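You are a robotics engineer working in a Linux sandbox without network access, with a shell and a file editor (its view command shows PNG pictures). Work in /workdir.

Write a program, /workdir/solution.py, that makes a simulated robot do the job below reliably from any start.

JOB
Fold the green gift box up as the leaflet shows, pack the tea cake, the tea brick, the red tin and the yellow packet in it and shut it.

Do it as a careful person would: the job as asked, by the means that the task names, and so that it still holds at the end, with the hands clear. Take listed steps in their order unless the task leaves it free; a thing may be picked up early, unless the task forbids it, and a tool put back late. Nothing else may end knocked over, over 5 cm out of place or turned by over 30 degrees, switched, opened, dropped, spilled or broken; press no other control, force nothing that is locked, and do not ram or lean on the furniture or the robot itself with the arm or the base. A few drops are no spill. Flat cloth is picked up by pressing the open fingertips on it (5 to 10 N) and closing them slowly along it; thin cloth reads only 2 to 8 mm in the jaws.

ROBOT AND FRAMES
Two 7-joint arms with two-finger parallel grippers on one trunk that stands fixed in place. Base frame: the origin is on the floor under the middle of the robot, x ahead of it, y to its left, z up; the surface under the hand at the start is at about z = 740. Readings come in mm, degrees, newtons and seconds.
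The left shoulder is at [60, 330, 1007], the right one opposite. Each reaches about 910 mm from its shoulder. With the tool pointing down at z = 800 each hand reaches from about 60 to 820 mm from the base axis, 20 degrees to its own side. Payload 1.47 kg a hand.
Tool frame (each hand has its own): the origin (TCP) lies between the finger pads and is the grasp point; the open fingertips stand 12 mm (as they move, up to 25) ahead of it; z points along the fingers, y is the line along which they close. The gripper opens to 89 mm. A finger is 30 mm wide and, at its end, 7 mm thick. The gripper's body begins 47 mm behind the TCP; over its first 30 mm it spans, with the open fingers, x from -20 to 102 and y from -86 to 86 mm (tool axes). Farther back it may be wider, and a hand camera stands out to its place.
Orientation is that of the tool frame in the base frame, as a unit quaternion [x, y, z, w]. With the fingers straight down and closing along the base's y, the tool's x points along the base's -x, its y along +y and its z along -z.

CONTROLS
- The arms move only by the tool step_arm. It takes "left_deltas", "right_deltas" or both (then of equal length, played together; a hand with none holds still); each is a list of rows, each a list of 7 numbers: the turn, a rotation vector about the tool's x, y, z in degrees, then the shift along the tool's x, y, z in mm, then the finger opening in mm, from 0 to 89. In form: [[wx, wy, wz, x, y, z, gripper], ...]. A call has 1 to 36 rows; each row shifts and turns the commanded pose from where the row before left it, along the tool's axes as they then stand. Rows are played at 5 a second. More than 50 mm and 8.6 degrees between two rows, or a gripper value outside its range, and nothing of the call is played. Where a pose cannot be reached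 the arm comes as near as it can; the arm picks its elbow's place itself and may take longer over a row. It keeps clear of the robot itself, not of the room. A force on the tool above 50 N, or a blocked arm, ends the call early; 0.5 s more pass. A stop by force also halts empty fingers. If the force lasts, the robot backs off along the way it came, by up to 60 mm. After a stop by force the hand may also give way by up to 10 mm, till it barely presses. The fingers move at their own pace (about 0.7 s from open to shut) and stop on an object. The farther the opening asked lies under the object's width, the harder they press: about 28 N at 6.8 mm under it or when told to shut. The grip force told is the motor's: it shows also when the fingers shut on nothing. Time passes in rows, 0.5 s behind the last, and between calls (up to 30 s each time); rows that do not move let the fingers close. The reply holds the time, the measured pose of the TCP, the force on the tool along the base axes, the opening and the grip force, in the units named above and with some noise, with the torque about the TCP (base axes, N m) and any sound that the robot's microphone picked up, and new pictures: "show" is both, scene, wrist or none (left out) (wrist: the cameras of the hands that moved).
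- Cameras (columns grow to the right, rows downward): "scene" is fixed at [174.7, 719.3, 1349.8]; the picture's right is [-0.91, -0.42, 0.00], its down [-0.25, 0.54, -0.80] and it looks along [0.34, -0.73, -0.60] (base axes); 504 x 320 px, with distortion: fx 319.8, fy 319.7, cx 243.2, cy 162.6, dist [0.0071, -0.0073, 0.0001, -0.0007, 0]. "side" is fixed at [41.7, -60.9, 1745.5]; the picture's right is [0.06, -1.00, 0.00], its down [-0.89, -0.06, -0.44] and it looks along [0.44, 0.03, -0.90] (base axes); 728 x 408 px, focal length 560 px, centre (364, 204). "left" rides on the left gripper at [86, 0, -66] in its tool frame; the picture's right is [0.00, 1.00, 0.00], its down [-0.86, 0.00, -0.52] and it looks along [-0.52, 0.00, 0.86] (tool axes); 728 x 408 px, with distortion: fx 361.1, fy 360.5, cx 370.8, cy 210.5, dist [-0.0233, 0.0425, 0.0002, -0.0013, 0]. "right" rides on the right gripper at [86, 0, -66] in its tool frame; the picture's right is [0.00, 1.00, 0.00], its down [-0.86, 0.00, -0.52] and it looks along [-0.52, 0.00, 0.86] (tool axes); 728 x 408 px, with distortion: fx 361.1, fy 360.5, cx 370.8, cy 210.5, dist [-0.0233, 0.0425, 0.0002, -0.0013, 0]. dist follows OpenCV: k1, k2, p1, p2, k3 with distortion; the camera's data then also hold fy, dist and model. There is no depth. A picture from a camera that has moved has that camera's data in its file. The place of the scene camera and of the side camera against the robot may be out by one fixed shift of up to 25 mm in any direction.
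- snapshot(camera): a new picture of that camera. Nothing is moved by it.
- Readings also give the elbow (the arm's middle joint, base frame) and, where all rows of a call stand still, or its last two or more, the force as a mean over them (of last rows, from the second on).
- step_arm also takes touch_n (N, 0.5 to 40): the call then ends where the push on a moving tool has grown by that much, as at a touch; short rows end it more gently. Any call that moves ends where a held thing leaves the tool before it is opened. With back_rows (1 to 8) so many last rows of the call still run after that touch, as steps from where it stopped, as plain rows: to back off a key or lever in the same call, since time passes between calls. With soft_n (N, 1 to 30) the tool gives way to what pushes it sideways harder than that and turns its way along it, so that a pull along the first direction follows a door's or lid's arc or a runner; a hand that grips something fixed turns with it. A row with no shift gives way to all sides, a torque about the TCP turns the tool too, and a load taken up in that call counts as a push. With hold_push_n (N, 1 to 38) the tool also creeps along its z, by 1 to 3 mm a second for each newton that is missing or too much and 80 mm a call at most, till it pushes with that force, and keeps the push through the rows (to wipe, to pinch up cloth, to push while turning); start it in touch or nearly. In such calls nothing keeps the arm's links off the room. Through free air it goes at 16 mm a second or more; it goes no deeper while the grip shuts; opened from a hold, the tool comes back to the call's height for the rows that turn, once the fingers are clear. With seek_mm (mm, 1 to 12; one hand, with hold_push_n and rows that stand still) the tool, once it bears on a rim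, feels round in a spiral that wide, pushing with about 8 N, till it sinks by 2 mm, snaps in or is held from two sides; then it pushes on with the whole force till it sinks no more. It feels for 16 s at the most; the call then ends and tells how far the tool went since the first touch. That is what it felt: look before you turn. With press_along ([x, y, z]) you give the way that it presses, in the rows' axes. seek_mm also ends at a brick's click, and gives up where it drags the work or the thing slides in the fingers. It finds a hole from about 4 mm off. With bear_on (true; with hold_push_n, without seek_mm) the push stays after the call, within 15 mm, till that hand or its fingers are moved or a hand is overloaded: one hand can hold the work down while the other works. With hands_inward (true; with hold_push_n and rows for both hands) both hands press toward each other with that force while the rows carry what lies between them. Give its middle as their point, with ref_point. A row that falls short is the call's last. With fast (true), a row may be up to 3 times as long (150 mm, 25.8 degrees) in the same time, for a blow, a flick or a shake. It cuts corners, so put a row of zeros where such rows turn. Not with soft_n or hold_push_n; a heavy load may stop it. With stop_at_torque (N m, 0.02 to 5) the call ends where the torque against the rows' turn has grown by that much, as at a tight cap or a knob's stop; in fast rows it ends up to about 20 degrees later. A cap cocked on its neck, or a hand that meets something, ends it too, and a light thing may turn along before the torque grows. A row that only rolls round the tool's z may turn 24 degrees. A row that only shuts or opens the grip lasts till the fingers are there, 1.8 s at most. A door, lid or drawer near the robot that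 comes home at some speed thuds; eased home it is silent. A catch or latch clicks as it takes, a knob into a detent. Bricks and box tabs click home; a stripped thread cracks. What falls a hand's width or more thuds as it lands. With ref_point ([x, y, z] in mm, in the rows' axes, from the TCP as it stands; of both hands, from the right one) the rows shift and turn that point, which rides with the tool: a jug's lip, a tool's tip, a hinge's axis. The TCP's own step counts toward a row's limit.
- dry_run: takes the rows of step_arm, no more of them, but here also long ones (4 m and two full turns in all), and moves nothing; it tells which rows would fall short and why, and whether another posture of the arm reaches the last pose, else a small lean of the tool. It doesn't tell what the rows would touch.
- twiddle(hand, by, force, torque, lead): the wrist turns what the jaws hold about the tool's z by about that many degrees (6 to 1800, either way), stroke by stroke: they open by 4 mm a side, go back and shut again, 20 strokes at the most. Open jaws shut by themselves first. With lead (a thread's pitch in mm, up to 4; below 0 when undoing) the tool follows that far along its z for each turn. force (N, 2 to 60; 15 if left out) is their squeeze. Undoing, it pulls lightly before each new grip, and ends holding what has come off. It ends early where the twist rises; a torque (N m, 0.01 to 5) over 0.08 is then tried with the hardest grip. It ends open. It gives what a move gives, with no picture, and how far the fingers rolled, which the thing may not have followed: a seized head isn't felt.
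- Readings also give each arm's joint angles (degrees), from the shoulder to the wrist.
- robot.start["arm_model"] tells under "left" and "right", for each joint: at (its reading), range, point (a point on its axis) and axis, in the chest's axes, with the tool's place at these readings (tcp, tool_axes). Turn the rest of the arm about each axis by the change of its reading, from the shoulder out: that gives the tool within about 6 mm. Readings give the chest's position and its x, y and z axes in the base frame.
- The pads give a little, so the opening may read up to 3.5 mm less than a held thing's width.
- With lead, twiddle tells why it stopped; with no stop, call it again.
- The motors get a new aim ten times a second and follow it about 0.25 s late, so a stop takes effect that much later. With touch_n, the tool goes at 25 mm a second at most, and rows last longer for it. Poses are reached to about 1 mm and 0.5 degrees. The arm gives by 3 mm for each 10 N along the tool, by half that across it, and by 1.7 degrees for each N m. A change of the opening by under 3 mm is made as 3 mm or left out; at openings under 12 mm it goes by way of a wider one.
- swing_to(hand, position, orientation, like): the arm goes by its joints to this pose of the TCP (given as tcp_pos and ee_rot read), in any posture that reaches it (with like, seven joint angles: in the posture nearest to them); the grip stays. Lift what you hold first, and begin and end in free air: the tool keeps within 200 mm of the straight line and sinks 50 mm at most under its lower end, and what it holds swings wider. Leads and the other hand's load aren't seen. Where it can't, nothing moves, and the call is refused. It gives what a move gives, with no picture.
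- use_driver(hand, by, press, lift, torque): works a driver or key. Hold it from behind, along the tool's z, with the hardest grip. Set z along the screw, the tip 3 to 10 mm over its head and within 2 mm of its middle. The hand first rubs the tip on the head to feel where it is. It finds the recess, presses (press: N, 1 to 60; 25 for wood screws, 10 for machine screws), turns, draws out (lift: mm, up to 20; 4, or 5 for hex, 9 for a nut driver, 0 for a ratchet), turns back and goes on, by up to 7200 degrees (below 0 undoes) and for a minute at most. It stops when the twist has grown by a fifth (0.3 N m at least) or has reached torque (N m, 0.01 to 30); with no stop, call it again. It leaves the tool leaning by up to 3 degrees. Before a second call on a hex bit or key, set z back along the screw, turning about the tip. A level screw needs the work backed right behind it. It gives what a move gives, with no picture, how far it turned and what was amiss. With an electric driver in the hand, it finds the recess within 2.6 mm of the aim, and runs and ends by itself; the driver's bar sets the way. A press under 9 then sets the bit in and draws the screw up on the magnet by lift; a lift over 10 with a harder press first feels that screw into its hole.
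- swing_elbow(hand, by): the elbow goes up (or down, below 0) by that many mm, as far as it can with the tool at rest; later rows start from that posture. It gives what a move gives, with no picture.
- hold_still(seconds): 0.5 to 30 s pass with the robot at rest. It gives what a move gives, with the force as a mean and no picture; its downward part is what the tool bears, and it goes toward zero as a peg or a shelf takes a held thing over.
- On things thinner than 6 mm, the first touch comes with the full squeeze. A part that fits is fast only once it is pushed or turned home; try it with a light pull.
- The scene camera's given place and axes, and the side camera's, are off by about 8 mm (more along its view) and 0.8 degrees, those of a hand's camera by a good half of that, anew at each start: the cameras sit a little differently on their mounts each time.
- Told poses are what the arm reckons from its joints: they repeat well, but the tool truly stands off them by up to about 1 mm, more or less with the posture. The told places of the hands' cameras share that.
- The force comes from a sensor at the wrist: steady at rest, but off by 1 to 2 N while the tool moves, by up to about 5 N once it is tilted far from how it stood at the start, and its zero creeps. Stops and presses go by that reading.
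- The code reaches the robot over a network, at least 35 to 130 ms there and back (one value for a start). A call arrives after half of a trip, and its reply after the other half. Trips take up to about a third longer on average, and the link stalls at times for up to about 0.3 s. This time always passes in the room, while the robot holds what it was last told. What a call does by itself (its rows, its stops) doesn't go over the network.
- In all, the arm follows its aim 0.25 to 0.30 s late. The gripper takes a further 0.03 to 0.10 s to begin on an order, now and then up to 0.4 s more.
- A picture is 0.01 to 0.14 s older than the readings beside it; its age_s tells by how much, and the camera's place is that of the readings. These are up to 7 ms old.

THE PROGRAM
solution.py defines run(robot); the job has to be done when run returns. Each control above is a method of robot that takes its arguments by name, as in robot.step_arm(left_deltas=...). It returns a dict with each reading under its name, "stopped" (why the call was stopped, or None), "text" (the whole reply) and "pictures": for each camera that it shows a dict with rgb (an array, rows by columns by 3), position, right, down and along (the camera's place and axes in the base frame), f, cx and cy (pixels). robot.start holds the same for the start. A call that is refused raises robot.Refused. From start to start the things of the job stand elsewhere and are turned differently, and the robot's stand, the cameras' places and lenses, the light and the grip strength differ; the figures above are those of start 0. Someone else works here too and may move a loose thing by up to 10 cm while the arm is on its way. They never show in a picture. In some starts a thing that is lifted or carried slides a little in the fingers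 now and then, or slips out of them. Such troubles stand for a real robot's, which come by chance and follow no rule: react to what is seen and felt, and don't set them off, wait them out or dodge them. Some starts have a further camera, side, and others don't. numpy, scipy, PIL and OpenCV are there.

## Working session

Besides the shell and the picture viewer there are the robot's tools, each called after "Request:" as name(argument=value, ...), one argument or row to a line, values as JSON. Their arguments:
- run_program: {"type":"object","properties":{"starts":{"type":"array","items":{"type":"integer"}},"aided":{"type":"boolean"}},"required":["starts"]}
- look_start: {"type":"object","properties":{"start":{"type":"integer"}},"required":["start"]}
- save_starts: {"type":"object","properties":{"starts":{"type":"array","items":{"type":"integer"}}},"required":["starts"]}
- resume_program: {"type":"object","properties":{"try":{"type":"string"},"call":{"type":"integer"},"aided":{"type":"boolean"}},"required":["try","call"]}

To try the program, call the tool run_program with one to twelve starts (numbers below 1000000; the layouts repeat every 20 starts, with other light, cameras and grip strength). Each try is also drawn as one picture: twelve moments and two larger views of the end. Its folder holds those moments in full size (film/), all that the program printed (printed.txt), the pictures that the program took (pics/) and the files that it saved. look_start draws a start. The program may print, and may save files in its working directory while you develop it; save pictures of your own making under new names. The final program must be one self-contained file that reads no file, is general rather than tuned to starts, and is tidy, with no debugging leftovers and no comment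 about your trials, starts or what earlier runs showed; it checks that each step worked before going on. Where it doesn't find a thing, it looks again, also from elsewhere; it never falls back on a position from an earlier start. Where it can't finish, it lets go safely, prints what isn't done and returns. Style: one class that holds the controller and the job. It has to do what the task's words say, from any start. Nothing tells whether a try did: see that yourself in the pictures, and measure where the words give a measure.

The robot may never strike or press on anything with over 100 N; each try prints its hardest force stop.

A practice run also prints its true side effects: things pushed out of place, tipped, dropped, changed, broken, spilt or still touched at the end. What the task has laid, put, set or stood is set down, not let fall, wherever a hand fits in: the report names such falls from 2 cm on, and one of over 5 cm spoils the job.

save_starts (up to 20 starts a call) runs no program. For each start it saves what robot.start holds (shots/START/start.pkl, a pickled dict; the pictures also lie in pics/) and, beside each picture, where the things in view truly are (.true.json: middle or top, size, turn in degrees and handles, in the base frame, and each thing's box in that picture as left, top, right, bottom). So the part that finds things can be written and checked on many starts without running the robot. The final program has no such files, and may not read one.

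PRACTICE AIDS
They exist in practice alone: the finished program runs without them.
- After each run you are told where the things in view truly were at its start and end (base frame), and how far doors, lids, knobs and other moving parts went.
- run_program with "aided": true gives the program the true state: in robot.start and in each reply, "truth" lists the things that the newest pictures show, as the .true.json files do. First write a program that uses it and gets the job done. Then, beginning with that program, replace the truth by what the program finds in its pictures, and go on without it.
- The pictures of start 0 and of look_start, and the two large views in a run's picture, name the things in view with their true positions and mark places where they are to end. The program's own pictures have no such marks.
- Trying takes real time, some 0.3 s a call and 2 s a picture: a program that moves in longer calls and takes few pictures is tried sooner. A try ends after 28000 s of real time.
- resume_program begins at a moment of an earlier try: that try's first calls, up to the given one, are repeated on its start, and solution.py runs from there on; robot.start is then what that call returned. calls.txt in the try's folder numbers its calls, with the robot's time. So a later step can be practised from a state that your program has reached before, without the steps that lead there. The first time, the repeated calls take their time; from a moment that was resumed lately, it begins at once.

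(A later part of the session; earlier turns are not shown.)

Request:
run_program(
  starts=[41,46],
)

```text
start 41: the program ran to its end; ended at 926 s after 316 calls; force stops 1, the hardest at 50 N; side effects: none; picture: runs/057_start41/film.png
truly, at the start (base frame, mm): green gift box middle [548.0, 59.0, 741.0], turned 165.0 degrees; tea cake middle [720.0, 303.0, 750.0], turned 33.0 degrees; green gift box inside top [548.0, 57.0, 743.0], turned 165.0 degrees; tea brick middle [694.0, -190.0, 749.0], turned 78.0 degrees; red tin middle [496.0, 517.0, 750.0], turned 180.0 degrees; yellow packet middle [651.0, -279.0, 750.0], turned 97.0 degrees; green gift box right front ear middle [471.0, 192.0, 741.0], turned to -0.0 degrees (shut 90.0, open 0.0); green gift box right lid wing middle [396.0, -115.0, 741.0], turned to 0.0 degrees (shut 90.0, open 0.0); green gift box lid middle [493.0, -139.0, 741.0], turned to 0.0 degrees (shut 90.0, open 0.0); green gift box lid flap middle [468.0, -231.0, 741.0], turned to 0.0 degrees (shut 90.0, open 0.0); green gift box inner wall middle [590.0, 212.0, 741.0], turned to 0.0 degrees (shut 90.0, open 0.0); green gift box wall top middle [583.0, 186.0, 741.0], turned to -0.0 degrees (shut 90.0, open 0.0); green gift box front wall middle [576.0, 160.0, 741.0], turned to -0.0 degrees (shut 90.0, open 0.0); green gift box back wall middle [520.0, -43.0, 741.0], turned to -0.0 degrees (shut 90.0, open 0.0); green gift box right back ear middle [414.0, -13.0, 741.0], turned to 0.0 degrees (shut 90.0, open 0.0); green gift box left lid wing middle [589.0, -169.0, 741.0], turned to 0.0 degrees (shut 90.0, open 0.0)
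truly, at the end (base frame, mm): green gift box middle [518.0, 41.0, 741.0], turned 168.0 degrees; tea cake middle [720.0, 303.0, 750.0], turned 33.0 degrees; green gift box inside top [518.0, 40.0, 743.0], turned 168.0 degrees; tea brick middle [694.0, -190.0, 749.0], turned 78.0 degrees; red tin middle [496.0, 517.0, 750.0], turned 180.0 degrees; yellow packet middle [651.0, -279.0, 750.0], turned 97.0 degrees; green gift box lid flap middle [458.0, -253.0, 742.0], turned to 0.2 degrees (shut 90.0, open 0.0); green gift box inner wall middle [540.0, 147.0, 806.0], turned to 8.5 degrees (shut 90.0, open 0.0); green gift box wall top middle [541.0, 152.0, 780.0], turned to 45.4 degrees (shut 90.0, open 0.0); green gift box lid middle [477.0, -160.0, 742.0], turned to -0.0 degrees (shut 90.0, open 0.0); green gift box right front ear middle [476.0, 131.0, 768.0], turned to 87.0 degrees (shut 90.0, open 0.0); green gift box right lid wing middle [378.0, -143.0, 742.0], turned to 0.2 degrees (shut 90.0, open 0.0); green gift box left lid wing middle [574.0, -183.0, 742.0], turned to 0.1 degrees (shut 90.0, open 0.0); green gift box front wall middle [538.0, 137.0, 759.0], turned to 47.5 degrees (shut 90.0, open 0.0); green gift box left front ear middle [594.0, 107.0, 769.0], turned to 86.4 degrees (shut 90.0, open 0.0); green gift box right side middle [431.0, 59.0, 765.0], turned to 83.3 degrees (shut 90.0, open 0.0)
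truly, parts that move: green gift box right front ear turns from 90 (shut) to 0 (open) degrees: -0 at the start, -11.9 to 149 on the way, 87 at the end; green gift box right lid wing turns from 90 (shut) to 0 (open) degrees: 0 at the start, 0 to 0.2 on the way, 0.2 at the end; green gift box lid turns from 90 (shut) to 0 (open) degrees: 0 at the start, -0.3 to 0.6 on the way, -0 at the end; green gift box lid flap turns from 90 (shut) to 0 (open) degrees: 0 at the start, 0 to 0.3 on the way, 0.2 at the end; green gift box inner wall turns from 90 (shut) to 0 (open) degrees: 0 at the start, -5.7 to 43.4 on the way, 8.5 at the end; green gift box wall top turns from 90 (shut) to 0 (open) degrees: -0 at the start, -0 to 96.5 on the way, 45.4 at the end; green gift box front wall turns from 90 (shut) to 0 (open) degrees: -0 at the start, -0.2 to 90.7 on the way, 47.5 at the end; green gift box back wall turns from 90 (shut) to 0 (open) degrees: -0 at the start, -0.1 to 0.6 on the way, 0 at the end
 while trying to lock the front wall: the inner wall catches on the ears.
  look mis 0.006 vs truth -0.8 2.1 0.2 vs last -0.8 2.1 0.2 front=44 top=69 inner=-8 rs=82 ls=84 rfe=86 lfe=84 rbe=90 lbe=91
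  tea cake 0.79 [720. 306.] 
  tea brick 0.38 [ 696. -192.] 80
  red tin 0.71 [496. 520.] 
  yellow packet 0.66 [ 652. -282.] 8
== lock the front wall t=731 cpu=159
pair 6 ('right', 22, 4, 36, 0, 1, 0)
  hover mis 0.022 vs truth -0.0 0.1 -0.0 vs last -0.0 0.1 -0.0
  press r [ 2.2 44.   9.4] F[ 0.5  8.9 36.3] g32.5
  hover mis 0.006 vs truth -0.5 -1.7 -0.5 vs last -0.5 -1.7 -0.5
  square l [ -1.  -92.7 112.9] F[ 0.3 -0.  -0.2] g70.1
CUT [] stopped in row 28 (right hand): the force on the tool passed its limit at 50 N (the readings are from after the stop); the commanded pose is now the measured one
  pinch l [ -1.3 -92.5  47.7] F[ 0.1 -0.6  0.3] g16.1
  behind l [   0.9 -168.6   56.7] F[-0.1  0.1  0.1] g56.1
  up l [  0.5 -86.   57.5] F[-0.1 -1.5  1.4] g56.4
  jam l [ -0.5 -64.6  30.4] F[ 0.4 -1.7  3.2] g36.0
Trouble while trying to lock the front wall: the inner wall catches on the ears.
  look mis 0.007 vs truth -7.7 -18.8 0.4 vs last -7.7 -18.8 0.4 front=42 top=68 inner=-9 rs=83 ls=83 rfe=84 lfe=84 rbe=89 lbe=91
  tea cake 0.79 [720. 306.] 
  tea brick 0.40 [ 696. -192.] 80
  red tin 0.70 [496. 520.] 
  yellow packet 0.63 [ 652. -282.] 8
== lock the front wall t=826 cpu=173
pair 5 ('right', 22, 3, 36, 0, 1, 0)
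  hover mis 0.019 vs truth -0.5 0.6 0.1 vs last -0.5 0.6 0.1
  press r [ 2.2 44.5  9.2] F[-0.8  7.9 34.6] g32.5
  hover mis 0.007 vs truth -0.9 -1.9 -0.7 vs last -0.9 -1.9 -0.7
  square l [  0.4 -93.3 112.7] F[0.  0.4 0.1] g70.1
  pinch l [ -0.8 -89.4  50.5] F[ 1.  -2.2  0.4] g3.1
  behind l [  -0.2 -167.7   57.6] F[ 0.2 -0.2 -0.1] g56.4
  up l [ -0.4 -85.4  58.6] F[ 0.4 -1.4  1.3] g56.4
  jam l [ -2.1 -69.2  39. ] F[ 2.2 -6.1  6.1] g31.9
Trouble while trying to lock the front wall: the inner wall catches on the ears.
  look mis 0.006 vs truth -0.2 1.3 0.1 vs last -0.2 1.3 0.1 front=57 top=19 inner=30 rs=82 ls=83 rfe=85 lfe=84 rbe=88 lbe=91
  tea cake 0.80 [720. 306.] 
  tea brick 0.39 [ 694. -192.] 80
  red tin 0.70 [496. 520.] 
  yellow packet 0.63 [ 654. -284.] -2
Giving up: could not lock the front wall. Not done: lock the front wall; raise the right wing; raise the left wing; raise the tuck; turn the back ears in; pack the tea cake; pack the tea brick; pack the red tin; pack the yellow packet; lift the lid; shut the lid.
end t=926 cpu=187 08:38:10

start 46: the program ran to its end; ended at 909 s after 357 calls; force stops 0; side effects: none; picture: runs/057_start46/film.png
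truly, at the start (base frame, mm): green gift box middle [349.0, 91.0, 741.0], turned -165.0 degrees; tea cake middle [471.0, 429.0, 750.0], turned -97.0 degrees; green gift box inside top [349.0, 89.0, 743.0], turned -165.0 degrees; tea brick middle [277.0, -245.0, 749.0], turned 121.0 degrees; red tin middle [351.0, 355.0, 750.0], turned -97.0 degrees; yellow packet middle [303.0, -339.0, 750.0], turned -128.0 degrees; green gift box lid middle [403.0, -107.0, 741.0], turned to 0.0 degrees (shut 90.0, open 0.0); green gift box left lid wing middle [500.0, -84.0, 741.0], turned to 0.0 degrees (shut 90.0, open 0.0); green gift box lid flap middle [427.0, -199.0, 741.0], turned to 0.0 degrees (shut 90.0, open 0.0); green gift box back wall middle [376.0, -11.0, 741.0], turned to -0.0 degrees (shut 90.0, open 0.0); green gift box left back ear middle [482.0, 19.0, 741.0], turned to 0.0 degrees (shut 90.0, open 0.0); green gift box right lid wing middle [307.0, -136.0, 741.0], turned to 0.0 degrees (shut 90.0, open 0.0); green gift box right back ear middle [270.0, -39.0, 741.0], turned to 0.0 degrees (shut 90.0, open 0.0); green gift box left front ear middle [427.0, 223.0, 741.0], turned to -0.0 degrees (shut 90.0, open 0.0); green gift box left side middle [455.0, 120.0, 741.0], turned to 0.0 degrees (shut 90.0, open 0.0); green gift box front wall middle [322.0, 193.0, 741.0], turned to -0.0 degrees (shut 90.0, open 0.0)
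truly, at the end (base frame, mm): green gift box middle [421.0, 41.0, 741.0], turned -165.0 degrees; tea cake middle [471.0, 429.0, 750.0], turned -97.0 degrees; green gift box inside top [422.0, 40.0, 743.0], turned -165.0 degrees; tea brick middle [277.0, -245.0, 749.0], turned 121.0 degrees; red tin middle [351.0, 355.0, 750.0], turned -97.0 degrees; yellow packet middle [303.0, -339.0, 750.0], turned -128.0 degrees; green gift box lid flap middle [500.0, -249.0, 742.0], turned to 0.3 degrees (shut 90.0, open 0.0); green gift box inner wall middle [394.0, 142.0, 804.0], turned to 14.7 degrees (shut 90.0, open 0.0); green gift box wall top middle [392.0, 150.0, 780.0], turned to 49.5 degrees (shut 90.0, open 0.0); green gift box right lid wing middle [379.0, -186.0, 742.0], turned to 0.2 degrees (shut 90.0, open 0.0); green gift box left front ear middle [459.0, 133.0, 768.0], turned to 88.7 degrees (shut 90.0, open 0.0); green gift box lid middle [475.0, -157.0, 742.0], turned to -0.0 degrees (shut 90.0, open 0.0); green gift box front wall middle [396.0, 135.0, 759.0], turned to 47.4 degrees (shut 90.0, open 0.0); green gift box right front ear middle [343.0, 102.0, 768.0], turned to 88.4 degrees (shut 90.0, open 0.0); green gift box left lid wing middle [572.0, -134.0, 742.0], turned to 0.2 degrees (shut 90.0, open 0.0); green gift box left side middle [507.0, 65.0, 765.0], turned to 82.8 degrees (shut 90.0, open 0.0)
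truly, parts that move: green gift box lid turns from 90 (shut) to 0 (open) degrees: 0 at the start, -0.2 to 0.4 on the way, -0 at the end; green gift box left lid wing turns from 90 (shut) to 0 (open) degrees: 0 at the start, 0 to 0.3 on the way, 0.2 at the end; green gift box lid flap turns from 90 (shut) to 0 (open) degrees: 0 at the start, 0 to 0.5 on the way, 0.3 at the end; green gift box back wall turns from 90 (shut) to 0 (open) degrees: -0 at the start, -0.1 to 0.6 on the way, 0 at the end; green gift box left back ear turns from 90 (shut) to 0 (open) degrees: 0 at the start, -11 to 157 on the way, 91.5 at the end; green gift box right lid wing turns from 90 (shut) to 0 (open) degrees: 0 at the start, 0 to 0.2 on the way, 0.2 at the end; green gift box right back ear turns from 90 (shut) to 0 (open) degrees: 0 at the start, -17.5 to 154.1 on the way, 88.2 at the end; green gift box left front ear turns from 90 (shut) to 0 (open) degrees: -0 at the start, -11.1 to 151.4 on the way, 88.7 at the end
6 -93.4 101.6] F[-0.  -0.1 -0.1] g70.0
  pinch l [  0.2 -91.   47.4] F[-0.9 -2.2  0. ] g2.8
  behind l [   0.2 -169.    57.3] F[-0.2  0.1  0.1] g55.6
  up l [ -0.1 -86.1  58.1] F[-0.1 -1.3  1.7] g55.6
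  jam l [  0.3 -65.5  28.2] F[ 1.3 -1.6  3.9] g35.7
Trouble while trying to lock the front wall: the inner wall catches on the ears.
  look mis 0.006 vs truth -0.3 -2.2 -0.0 vs last -0.3 -2.2 -0.0 front=43 top=48 inner=25 rs=83 ls=83 rfe=86 lfe=87 rbe=90 lbe=93
  tea cake 0.71 [472. 432.] 
  red tin 0.72 [350. 356.] 
  yellow packet 0.58 [ 304. -340.] -42
== lock the front wall t=731 cpu=162
pair 5 ('right', 22, 3, 36, 0, 1, 0)
  hover mis 0.003 vs truth -0.7 -1.7 0.2 vs last -0.7 -1.7 0.2
  press r [ 2.7 43.4  9.2] F[ 1.5  8.9 35.8] g32.9
  hover mis 0.003 vs truth 2.4 -1.8 -0.3 vs last 2.4 -1.8 -0.3
  square l [  0.3 -92.7 103. ] F[-0.  -0.5 -0.2] g70.0
  pinch l [ -0.3 -89.5  48.5] F[-0.1 -3.3  0.6] g3.1
  behind l [  -0.4 -169.3   56.5] F[-0.1 -0.3 -0.2] g55.6
  up l [ -0.1 -86.2  57.8] F[ 0.8 -1.3  1.4] g55.6
  jam l [  0.1 -66.   28.1] F[ 0.2 -3.3  3.3] g35.3
Trouble while trying to lock the front wall: the inner wall catches on the ears.
  look mis 0.006 vs truth -0.4 -0.7 0.1 vs last -0.4 -0.7 0.1 front=45 top=43 inner=27 rs=83 ls=83 rfe=86 lfe=87 rbe=90 lbe=93
  tea cake 0.73 [472. 432.] 
  red tin 0.73 [350. 356.] 
  yellow packet 0.67 [ 304. -340.] -34
== lock the front wall t=813 cpu=176
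pair 5 ('right', 22, 3, 36, 0, 1, 0)
  hover mis 0.003 vs truth -0.4 -1.6 0.1 vs last -0.4 -1.6 0.1
  press r [ 1.9 43.6  9.2] F[ 1.7  8.2 37.2] g32.9
  hover mis 0.004 vs truth 1.8 -0.9 -0.2 vs last 1.8 -0.9 -0.2
  square l [ -0.1 -92.9 105. ] F[-0.1  0.5 -0.1] g70.0
  pinch l [ -0.  -90.1  49.2] F[-0.1 -2.8  0.5] g5.2
  behind l [   0.6 -168.3   57.8] F[-0.1 -0.3  0. ] g56.0
  up l [  0.2 -85.1  58.4] F[ 0.4 -1.1  1.6] g56.0
  jam l [ -0.6 -65.   27.3] F[ 0.6 -1.1  3.3] g34.6
Trouble while trying to lock the front wall: the inner wall catches on the ears.
  look mis 0.006 vs truth -0.3 -0.8 -0.1 vs last -0.3 -0.8 -0.1 front=44 top=49 inner=22 rs=83 ls=84 rfe=87 lfe=87 rbe=89 lbe=93
  tea cake 0.71 [472. 432.] 
  red tin 0.73 [350. 356.] 
  yellow packet 0.64 [ 304. -340.] -42
Giving up: could not lock the front wall. Not done: lock the front wall; raise the right wing; raise the left wing; raise the tuck; turn the back ears in; pack the tea cake; pack the tea brick; pack the red tin; pack the yellow packet; lift the lid; shut the lid.
end t=909 cpu=189 08:38:19
```

```bash
cd /workdir; cat w/o1.txt; grep -v -E "^  (tea|red|yellow)" runs/057_start41/printed.txt | head -120 | cut -c1-200; nproc
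```

```text
0 room (-15,0,-15) | sides FAIL | front FAIL | wings FAIL | tuck FAIL 27s/608
1 room (-15,30,0) | sides FAIL | front FAIL | wings FAIL | tuck FAIL 30s/608
2 room (0,0,0) | sides FAIL | front FAIL | wings FAIL | tuck FAIL 29s/585
3 room (0,0,0) | sides FAIL | front FAIL | wings FAIL | tuck FAIL 42s/578
4 room (-120,0,0) cket>110 | sides FAIL | front FAIL | wings FAIL | tuck FAIL 34s/630
5 room (-60,0,0) | sides FAIL | front FAIL | wings FAIL | tuck FAIL 32s/604
6 room (75,-60,-5) | sides FAIL | front FAIL | wings FAIL | tuck FAIL 28s/594
7 room (0,0,0) | sides FAIL | front FAIL | wings FAIL | tuck FAIL 12s/577
8 room (-60,0,0) cket>71 | sides FAIL | front FAIL | wings FAIL | tuck FAIL 12s/618
9 room (0,0,0) | sides FAIL | front FAIL | wings FAIL | tuck FAIL 12s/580
10 room (0,0,0) | sides FAIL | front FAIL | wings FAIL | tuck FAIL 14s/576
11 room (-120,0,0) | sides FAIL | front FAIL | wings FAIL | tuck FAIL 14s/613
12 room (-45,0,0) cket>50 | sides FAIL | front FAIL | wings FAIL | tuck FAIL 17s/622
13 room (0,0,0) | sides FAIL | front FAIL | wings FAIL | tuck FAIL 15s/568
14 room (15,0,20) rick>50 | sides FAIL | front FAIL | wings FAIL | tuck FAIL 14s/626
15 room (-45,0,0) | sides FAIL | front FAIL | wings FAIL | tuck FAIL | pack p5 15s/608
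16 room (-60,-30,0) rick>50 | sides FAIL | front FAIL | wings FAIL | tuck FAIL 13s/630
17 room (30,0,0) rick>45 | sides 13(22,16,45;210) FAIL | front FAIL | wings FAIL | tuck FAIL 17s/615
18 room (0,0,0) cket>90 | sides FAIL | front FAIL | wings FAIL | tuck FAIL 23s/596
19 room (-15,0,5) | sides FAIL | front FAIL | wings FAIL | tuck FAIL 25s/614
wall 08:19:21
calibrate 0.0019 0.0014
survey 741.3000411999176 346 Match(score=0.8780962824821472, spot=array([826, 116]), heading=-8.0) {'left': array([-1.3, -3. , -1. ,  0.2,  0.5,  0.4]), 'right': array([ 1.6, -1.1, -0.3,  0.5, -0.3,  
  look mis 0.002 vs truth -0.5 0.2 0.0 vs last -0.5 0.2 0.0
== raise the right side t=92 cpu=41
== make room t=92 cpu=42
slide (-30, 0, 0)
pair 30 ('left', 23, 25, 80, 0, 0, 0)
  hover mis 0.006 vs truth -0.3 0.1 -0.2 vs last -0.3 0.1 -0.2
  press l [ 24.8 -13.7   1.5] F[1.6 0.1 8.9] g60.8
  hover mis 0.005 vs truth 1.8 0.6 -0.3 vs last 1.8 0.6 -0.3
  press r [ 24.6 211.9   2. ] F[-0.6  1.3 11. ] g61.1
CUT [] stopped in row 3 (left hand): the held thing left the tool; the commanded pose is now the measured one
  slid l [51.5 -7.1  1.8] F[-4.3 -2.   8. ] g60.1 r [ 50.8 218.3   2.4] F[-3.   0.   9.2] g59.5
  look mis 0.003 vs truth 7.0 0.4 -0.1 vs last 7.0 0.4 -0.1
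pair 22 ('left', 22, 21, 45, 1, 1, 0)
  hover mis 0.011 vs truth -0.2 2.0 -0.2 vs last -0.2 2.0 -0.2
  press l [ -5.6 -41.7   6.7] F[-0.2  1.  40.5] g64.5
  hover mis 0.000 vs truth 0.3 -0.2 0.0 vs last 0.3 -0.2 0.0
  preload r [103.7  24.7   2. ] F[12.5 -2.9  2.1] g58.3
  preload r [103.2  24.9   1.8] F[14.5 -2.2  3.3] g59.2
  first r [84.8 28.2 37.9] F[10.8  1.5  4.6] g61.7
   laden [11.   1.7  4.9] [-0.2 -0.3 -0.1]
  bend r [47.5 24.1 28.7] F[4.  0.3 6.1] g17.7
  bend r [46.3 23.9 27.2] F[4.5 0.9 7.8] g17.7
  second r [46.3 23.9 27.2] F[4.5 0.9 7.8] g17.7
  look mis 0.003 vs truth 4.0 -1.4 1.8 vs last 4.0 -1.4 1.8 rs=82 rfe=-2 rbe=2
== raise the left side t=210 cpu=56
pair 22 ('right', 22, 22, 45, 1, 1, 0)
  hover mis 0.011 vs truth -0.2 0.9 -1.7 vs last -0.2 0.9 -1.7
  press r [ 9.7 44.6  8.9] F[ 7.3 -1.9 36.1] g63.2
  hover mis 0.005 vs truth -1.4 2.4 -0.1 vs last -1.4 2.4 -0.1
  preload l [-103.7  -24.5    1.4] F[-9.5 -0.3  5.4] g58.3
  preload l [-102.7  -24.4    1.1] F[-14.7   0.3   3.5] g58.3
  first l [-86.2 -26.1  35.6] F[-12.2  -1.    6.1] g62.9
   laden [-12.2  -1.    6.1] [-0.1  0.1  0.1]
  bend l [-48.9 -24.1  27.3] F[-7.6  1.1  5. ] g18.3
  second l [-48.9 -24.1  27.3] F[-7.6  1.1  5. ] g18.3
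  look mis 0.003 vs truth -1.4 -0.2 1.0 vs last -1.4 -0.2 1.0 rs=82 ls=83 rfe=-3 rbe=1 lbe=-1
== turn the back ears in t=293 cpu=67
pair 26 ('left', 22, 22, 64, 0, 1, 0)
  hover mis 0.003 vs truth 0.3 1.4 0.4 vs last 0.3 1.4 0.4
  press l [   1.5 -104.6    8.4] F[ 1.5  0.4 19. ] g61.1
  hover mis 0.002 vs truth -1.4 1.5 -0.1 vs last -1.4 1.5 -0.1
  over r [65.2 50.8 22.8] F[-0.6  0.6 -0.1] g0.0
  over r [-64.1  49.7  21.5] F[0.4 0.4 0.3] g0.0
  look mis 0.003 vs truth -0.7 0.3 0.2 vs last -0.7 0.3 0.2 rs=74 ls=72 lfe=-1 rbe=91 lbe=91
== turn the front ears in t=369 cpu=77
pair 27 ('right', 22, 23, 72, 0, 1, 0)
  hover mis 0.009 vs truth 0.8 3.0 -0.1 vs last 0.8 3.0 -0.1
  press r [  0.5 110.5   9.4] F[ 1.9 -0.4 22.2] g61.7
  hover mis 0.005 vs truth -0.3 -0.7 -0.6 vs last -0.3 -0.7 -0.6
  over l [ 64.3 -54.5  26.7] F[-0.6 -0.7  0.2] g0.0
  over l [-65.9 -54.6  27.3] F[ 0.4 -0.2  0.1] g0.0
  look mis 0.003 vs truth -0.4 -0.3 0.0 vs last -0.4 -0.3 0.0 rs=73 ls=70 rfe=86 lfe=86 rbe=91 lbe=91
== lock the front wall t=445 cpu=88
pair 25 ('right', 22, 23, 41, 0, 1, 0)
  hover mis 0.019 vs truth 0.3 0.8 -0.1 vs last 0.3 0.8 -0.1
  press r [ 1.4 44.4  9.4] F[-0.3  6.9 36.3] g31.3
  hover mis 0.007 vs truth 0.8 -0.4 -0.5 vs last 0.8 -0.4 -0.5
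  square l [  -0.3 -168.5   53.9] F[ 0.  -0.1  0.1] g55.5
  preload l [  -0.6 -151.     1.6] F[ -1.  -15.5   0.7] g59.2
  first l [  -0.7 -133.2   47.9] F[ -0.1 -11.6   9.7] g58.3
   laden [ -0.2 -11.5  10. ] [-0.3 -0.2  0.4]
  pinch l [ -1.1 -89.3  47.2] F[-2.4 -0.   0.2] g3.1
  behind l [  -1.5 -168.    57.7] F[-0.4 -0.1  0.3] g56.4
  up l [ -1.3 -84.9  58.4] F[ 0.3 -1.3  1.7] g56.4
  jam l [ -2.4 -65.4  38. ] F[ 0.5 -2.7  3.6] g38.4
Trouble while trying to lock the front wall: the inner wall catches on the ears.
  look mis 0.006 vs truth 0.9 -1.7 -0.1 vs last 0.9 -1.7 -0.1 front=46 top=61 rs=82 ls=83 rfe=86 lfe=85 rbe=91 lbe=91
== lock the front wall t=542 cpu=112
pair 5 ('right', 22, 3, 36, 0, 1, 0)
  hover mis 0.021 vs truth -0.2 0.5 0.3 vs last -0.2 0.5 0.3
  press r [ 2.3 43.8  9.4] F[-0.2  7.5 35.5] g32.9
  hover mis 0.006 vs truth -0.7 -1.4 -0.5 vs last -0.7 -1.4 -0.5
  square l [ -0.2 -92.  110.5] F[-0.5  0.2  0.2] g70.4
  pinch l [ -1.7 -91.4  48.7] F[-0.6 -2.8  1.3] g3.1
  behind l [  -0.1 -169.5   56.9] F[-0.3  0.3  0.2] g56.4
  up l [ -0.6 -86.4  57.8] F[-1.1 -1.   1.6] g56.4
  jam l [ -1.4 -68.9  28. ] F[ 1.3 -1.3  4.7] g33.5
Trouble while trying to lock the front wall: the inner wall catches on the ears.
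  look mis 0.007 vs truth -0.1 0.2 0.1 vs last -0.1 0.2 0.1 front=45 top=65 inner=7 rs=82 ls=84 rfe=85 lfe=84 rbe=90 lbe=91
== lock the front wall t=637 cpu=135
pair 2 ('right', 22, 0, 36, 0, 1, 0)
  hover mis 0.019 vs truth -0.1 0.5 -0.0 vs last -0.1 0.5 -0.0
  press r [ 1.6 45.   9.3] F[ 0.8  9.4 36.1] g31.6
  hover mis 0.006 vs truth -0.8 -2.4 -0.4 vs last -0.8 -2.4 -0.4
  square l [ -1.  -91.9 104.2] F[0.4 0.2 0.1] g70.4
  pinch l [ -2.  -90.6  49.4] F[-0.5 -2.5  0.2] g3.1
  behind l [  -1.9 -168.    57.5] F[ 0.2 -0.2  0.1] g56.1
  up l [ -1.7 -85.1  58.9] F[-0.6 -1.1  1.8] g56.4
  jam l [ -2.  -70.   37.1] F[ 1.7 -5.5  5. ] g32.5
Trouble while trying to lock the front wall: the inner wall catches on the ears.
  look mis 0.006 vs truth -0.8 2.1 0.2 vs last -0.8 2.1 0.2 front=44 top=69 inner=-8 rs=82 ls=84 rfe=86 lfe=84 rbe=90 lbe=91
== lock the front wall t=731 cpu=159
pair 6 ('right', 22, 4, 36, 0, 1, 0)
  hover mis 0.022 vs truth -0.0 0.1 -0.0 vs last -0.0 0.1 -0.0
  press r [ 2.2 44.   9.4] F[ 0.5  8.9 36.3] g32.5
  hover mis 0.006 vs truth -0.5 -1.7 -0.5 vs last -0.5 -1.7 -0.5
  square l [ -1.  -92.7 112.9] F[ 0.3 -0.  -0.2] g70.1
CUT [] stopped in row 28 (right hand): the force on the tool passed its limit at 50 N (the readings are from after the stop); the commanded pose is now the measured one
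  pinch l [ -1.3 -92.5  47.7] F[ 0.1 -0.6  0.3] g16.1
  behind l [   0.9 -168.6   56.7] F[-0.1  0.1  0.1] g56.1
  up l [  0.5 -86.   57.5] F[-0.1 -1.5  1.4] g56.4
  jam l [ -0.5 -64.6  30.4] F[ 0.4 -1.7  3.2] g36.0
Trouble while trying to lock the front wall: the inner wall catches on the ears.
  look mis 0.007 vs truth -7.7 -18.8 0.4 vs last -7.7 -18.8 0.4 front=42 top=68 inner=-9 rs=83 ls=83 rfe=84 lfe=84 rbe=89 lbe=91
== lock the front wall t=826 cpu=173
pair 5 ('right', 22, 3, 36, 0, 1, 0)
  hover mis 0.019 vs truth -0.5 0.6 0.1 vs last -0.5 0.6 0.1
  press r [ 2.2 44.5  9.2] F[-0.8  7.9 34.6] g32.5
  hover mis 0.007 vs truth -0.9 -1.9 -0.7 vs last -0.9 -1.9 -0.7
  square l [  0.4 -93.3 112.7] F[0.  0.4 0.1] g70.1
  pinch l [ -0.8 -89.4  50.5] F[ 1.  -2.2  0.4] g3.1
  behind l [  -0.2 -167.7   57.6] F[ 0.2 -0.2 -0.1] g56.4
  up l [ -0.4 -85.4  58.6] F[ 0.4 -1.4  1.3] g56.4
  jam l [ -2.1 -69.2  39. ] F[ 2.2 -6.1  6.1] g31.9
Trouble while trying to lock the front wall: the inner wall catches on the ears.
  look mis 0.006 vs truth -0.2 1.3 0.1 vs last -0.2 1.3 0.1 front=57 top=19 inner=30 rs=82 ls=83 rfe=85 lfe=84 rbe=88 lbe=91
Giving up: could not lock the front wall. Not done: lock the front wall; raise the right wing; raise the left wing; raise the tuck; turn the back ears in; pack the tea cake; pack the tea brick; pack t
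2
```

```bash
cd /workdir; grep -v -E "^  (tea|red|yellow)" runs/057_start46/printed.txt | head -95 | cut -c1-200; ls runs/057_start46 runs/057_start46/film | head -50; grep -E "up |roll|behind|pinch|square" runs/05[3-6]*/printed.txt | head -20
```

```text
wall 08:19:21
calibrate 0.0016 0.0014
survey 740.3 198 Match(score=0.8953804969787598, spot=array([666,  92]), heading=-4.0) {'left': array([ 2.5,  0.8, -1.1, -0.4,  0.1, -0.1]), 'right': array([-1.5,  1.8, -6. , -0. ,  0.1, -0.2])}
  look mis 0.002 vs truth 0.4 0.9 -0.1 vs last 0.4 0.9 -0.1
== raise the right side t=93 cpu=40
== make room t=93 cpu=41
slide (75, -60, 0)
pair 31 ('left', 24, 25, 79, 0, 0, 0)
  hover mis 0.004 vs truth -0.7 1.8 -0.2 vs last -0.7 1.8 -0.2
  press l [ 24.8 -27.7   2.7] F[ 0.6 -1.4  9.6] g60.9
  hover mis 0.001 vs truth 1.5 -1.2 -0.3 vs last 1.5 -1.2 -0.3
  press r [ 24.5 197.8   2.9] F[1.1 0.6 9.8] g60.9
  slid l [-31.1  48.2   1.4] F[ 3.6 -2.8 10.9] g61.6 r [-31.5 273.7   2.6] F[ 3.4 -2.3  9.7] g60.9
  look mis 0.002 vs truth -12.2 30.4 -0.1 vs last -12.2 30.4 -0.1
== make room t=126 cpu=47
slide (15, -30, 0)
Trouble while trying to make room: no arm reaches the place for the next step.
  look mis 0.002 vs truth 0.3 -0.3 -0.1 vs last 0.3 -0.3 -0.1
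== make room t=164 cpu=57
slide (15, -30, 0)
pair 31 ('left', 24, 25, 79, 0, 0, 0)
  hover mis 0.003 vs truth -0.8 2.2 -0.2 vs last -0.8 2.2 -0.2
  press l [ 24.4 -27.    2.5] F[ 1.5 -0.9 11.5] g61.2
  hover mis 0.002 vs truth 0.7 -1.0 -0.3 vs last 0.7 -1.0 -0.3
  press r [ 23.9 198.1   2.8] F[ 1.4  1.2 10.7] g60.9
  slid l [18.5  3.6  2. ] F[ 2.1 -4.6 11.7] g61.9 r [ 18.  227.4   2.4] F[ 1.9 -3.   8.1] g60.9
  look mis 0.002 vs truth -4.9 16.8 0.1 vs last -4.9 16.8 0.1
pair 25 ('left', 23, 24, 27, 0, 1, 0)
  hover mis 0.005 vs truth -1.9 0.3 0.2 vs last -1.9 0.3 0.2
  press l [-26.6  -1.7   7.4] F[-6.  -3.7 39.4] g65.5
  hover mis 0.008 vs truth 0.7 -2.5 0.3 vs last 0.7 -2.5 0.3
  preload r [104.9  -0.7   2.4] F[12.  -3.6  1.2] g58.1
  preload r [104.7  -0.6   2.2] F[14.  -3.4  2.1] g58.8
  preload r [104.9  -0.5   2.1] F[16.5 -2.5  2.3] g58.1
  first r [88.5  0.6 39.7] F[13.5 -0.8  7.3] g61.9
   laden [13.5 -0.7  7.5] [-0.  -0.1 -0.2]
  bend r [50.3  0.2 28. ] F[9.  2.8 7.9] g17.8
  second r [50.3  0.2 28. ] F[9.  2.8 7.9] g17.8
  look mis 0.003 vs truth 0.3 0.0 0.2 vs last 0.3 0.0 0.2 rs=83 rfe=-5 rbe=-5
== raise the left side t=261 cpu=68
pair 25 ('left', 24, 24, 27, 0, 1, 0)
  hover mis 0.013 vs truth -0.8 -1.3 0.0 vs last -0.8 -1.3 0.0
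  press l [28.4 -2.6  8.1] F[ 6.  -1.4 37.1] g64.4
  hover mis 0.008 vs truth -0.7 -1.6 -0.3 vs last -0.7 -1.6 -0.3
  preload r [-103.3   -0.5    2.2] F[-9.7  1.5  5.4] g58.1
  preload r [-102.9   -0.4    2. ] F[-14.1  -0.5   3.2] g58.4
  first r [-87.4  -0.7  38.3] F[-13.7  -0.2   7.3] g62.3
   laden [-13.9  -0.3   7.4] [-0.2  0.1  0. ]
  bend r [-50.1  -0.3  29.1] F[-7.4  0.1  5.9] g18.5
  second r [-50.1  -0.3  29.1] F[-7.4  0.1  5.9] g18.5
  look mis 0.003 vs truth -0.2 0.5 -0.0 vs last -0.2 0.5 -0.0 rs=83 ls=82 rfe=-5 rbe=-4
== turn the back ears in t=323 cpu=77
pair 26 ('left', 22, 22, 30, 0, 0, 0)
  hover mis 0.007 vs truth -0.6 0.3 0.4 vs last -0.6 0.3 0.4
  press l [   0.7 -105.1    5.6] F[ 2.4  0.7 21.5] g62.6
  hover mis 0.003 vs truth 0.8 -0.7 -0.1 vs last 0.8 -0.7 -0.1
  over r [64.  50.7 23.5] F[-0.2  0.6  0. ] g0.0
  over r [-65.3  49.3  23.3] F[0.6 0.4 0.6] g0.0
  look mis 0.002 vs truth -0.4 0.1 0.1 vs last -0.4 0.1 0.1 rs=75 ls=71 rfe=-6 lfe=-1 rbe=89 lbe=92
== turn the front ears in t=399 cpu=88
pair 25 ('right', 22, 20, 72, 0, 1, 0)
  hover mis 0.002 vs truth -0.4 -0.5 0.1 vs last -0.4 -0.5 0.1
  press r [  2.4 109.3   9.3] F[ 0.6 -0.8 21.6] g61.9
  hover mis 0.007 vs truth 1.8 -1.7 0.2 vs last 1.8 -1.7 0.2
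  over l [ 64.6 -53.6  26.3] F[-0.6 -0.7  0.3] g0.0
  over l [-64.6 -53.5  27.4] F[-0.1 -0.8  0.1] g0.0
  look mis 0.001 vs truth -0.0 -0.2 0.0 vs last -0.0 -0.2 0.0 rs=73 ls=72 rfe=87 lfe=87 rbe=89 lbe=92
== lock the front wall t=471 cpu=100
pair 26 ('right', 22, 23, 41, 0, 1, 0)
  hover mis 0.003 vs truth 0.1 -1.2 -0.0 vs last 0.1 -1.2 -0.0
  press r [ 2.4 43.9  9.5] F[ 0.5  9.1 36.2] g30.8
  hover mis 0.007 vs truth 1.3 1.1 0.3 vs last 1.3 1.1 0.3
  square l [   0.8 -167.9   53.9] F[-0.  -0.1 -0.2] g56.0
  preload l [  -0.1 -151.4    2.9] F[ -2. -12.   1.] g58.4
  preload l [  -0.1 -151.     2.7] F[ -2.  -14.6   1.9] g58.8
  first l [   2.9 -129.1   46. ] F[-0.6 -2.9  0.3] g56.7
   laden [-0.3 -2.7  0.2] [-0.1 -0.2  0.1]
  pinch l [  0.6 -89.7  47.4] F[-0.9 -0.6  0. ] g3.1
  behind l [   0.5 -168.4   57.7] F[ 0.  -0.2 -0.1] g56.0
  up l [  0.1 -85.3  58.3] F[-0.3 -1.   2.4] g56.0
  jam l [  0.1 -69.7  43.4] F[ 1.  -1.5  4.2] g40.9
Trouble while trying to lock the front wall: the inner wall catches on the ears.
  look mis 0.006 vs truth 0.4 -0.7 -0.1 vs last 0.4 -0.7 -0.1 front=44 top=2 inner=67 rs=84 ls=83 rfe=84 lfe=85 rbe=90 lbe=93
== lock the front wall t=555 cpu=124
pair 10 ('right', 22, 8, 36, 0, 1, 0)
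  hover mis 0.004 vs truth -0.4 -1.1 0.1 vs last -0.4 -1.1 0.1
  press r [ 2.3 43.7  9.1] F[ 1.7  8.6 35.6] g32.9
  hover mis 0.003 vs truth 1.1 0.9 -0.1 vs last 1.1 0.9 -0.1
  square l [ -0.2 -98.  107.4] F[-0.2 -0.3  0.2] g70.0
  pinch l [ -0.1 -91.3  49.1] F[ 0.7 -3.3  0.2] g3.1
  behind l [   0.1 -169.1   58.3] F[ 0.1 -0.2  0.2] g56.3
  up l [  0.2 -86.1  58.9] F[ 0.8 -1.5  2. ] g56.3
  jam l [ -0.2 -65.3  37.4] F[ 0.8 -3.1  3.4] g38.1
Trouble while trying to lock the front wall: the inner wall catches on the ears.
  look mis 0.006 vs truth 0.8 -3.0 -0.3 vs last 0.8 -3.0 -0.3 front=43 top=47 inner=28 rs=83 ls=83 rfe=85 lfe=86 rbe=90 lbe=93
runs/057_start46:
calls.txt
film
film.png
pics
printed.txt
solution.py
state_0093.1.pkl
state_0125.8.pkl
state_0164.1.pkl
state_0193.3.pkl
state_0260.6.pkl
state_0322.9.pkl
state_0398.7.pkl
state_0471.0.pkl
state_0554.8.pkl
state_0640.4.pkl
state_0731.4.pkl
state_0812.8.pkl
state_0892.0.pkl

runs/057_start46/film:
00_0s.png
01_26s.png
02_86s.png
03_115s.png
04_150s.png
05_188s.png
06_268s.png
07_338s.png
08_439s.png
09_542s.png
10_787s.png
11_909s.png
runs/054_start40/printed.txt:  pinch l [  0.2 -90.   47.3] F[ 1.8 -0.  -0.2] g3.5 front=79 top=5 inner=7 right side=82 left side=74 right front ear=93 left front ear=93 box 446 86 741 178 0
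runs/054_start40/printed.txt:  behind l [  -0.3 -169.1   56.7] F[ 0.4  0.4 -0.6] g56.2 front=38 top=41 inner=15 right side=82 left side=74 right front ear=93 left front ear=93 box 446 86 741 177 0
runs/054_start40/printed.txt:  up l [ -0.3 -85.7  58.3] F[ 0.7 -0.9  2.2] g56.6 front=85 top=55 inner=25 right side=82 left side=77 right front ear=93 left front ear=104 box 446 86 741 177 0
runs/054_start40/printed.txt:  roll l [ -0.2 -73.6  43.4] F[-0.5 -0.2  2.8] g58.1 front=81 top=64 inner=30 right side=84 left side=83 right front ear=88 left front ear=103 box 446 86 741 177 0
runs/054_start40/printed.txt:  roll l [ -2.6 -71.5  13.8] F[ 1.1 -7.8 11.8] g37.1 front=90 top=64 inner=26 right side=86 left side=87 right front ear=94 left front ear=93 box 446 86 741 177 0
runs/055_start40/printed.txt:  square l [  -0.  -169.4   54.8] F[-0.2 -0.5 -0.3] g56.2 front=0 top=1 inner=-0 right side=89 left side=86 right front ear=93 left front ear=93 box 446 86 741 177 0
runs/055_start40/printed.txt:  pinch l [  0.2 -89.9  47.6] F[ 0.7 -0.2  0.1] g3.1 front=79 top=5 inner=8 right side=89 left side=86 right front ear=93 left front ear=93 box 446 86 741 178 0
runs/055_start40/printed.txt:  behind l [   0.7 -169.1   57.5] F[-0.2 -0.2  0.2] g55.8 front=38 top=40 inner=16 right side=89 left side=86 right front ear=93 left front ear=93 box 446 86 741 178 0
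runs/055_start40/printed.txt:  up l [ -0.2 -86.4  58.5] F[ 0.5 -1.4  1.8] g55.8 front=82 top=58 inner=27 right side=89 left side=86 right front ear=93 left front ear=93 box 446 86 741 178 0
runs/055_start40/printed.txt:  roll l [ -0.9 -67.2  11.6] F[-0.7  0.4  4.5] g30.8 front=90 top=98 inner=50 right side=90 left side=90 right front ear=91 left front ear=92 box 446 86 741 178 0
runs/055_start40/printed.txt:  pinch r [-82.8 213.   19.5] F[ 0.5 -1.5 -0.2] g2.7 l [ -0.  -85.8  48.9] F[ 0.9  0.  18.6] g37.1 lid=0 tuck=85 box 455 86 741 177 0
runs/056_start40/printed.txt:  pinch r [-83.  213.5  20. ] F[ 1.7 -0.4  0.2] g2.7 l [  0.3 -85.7  49. ] F[ 0.9  0.1 19.5] g37.1 lid=0 tuck=85 box 455 86 741 177 0
```

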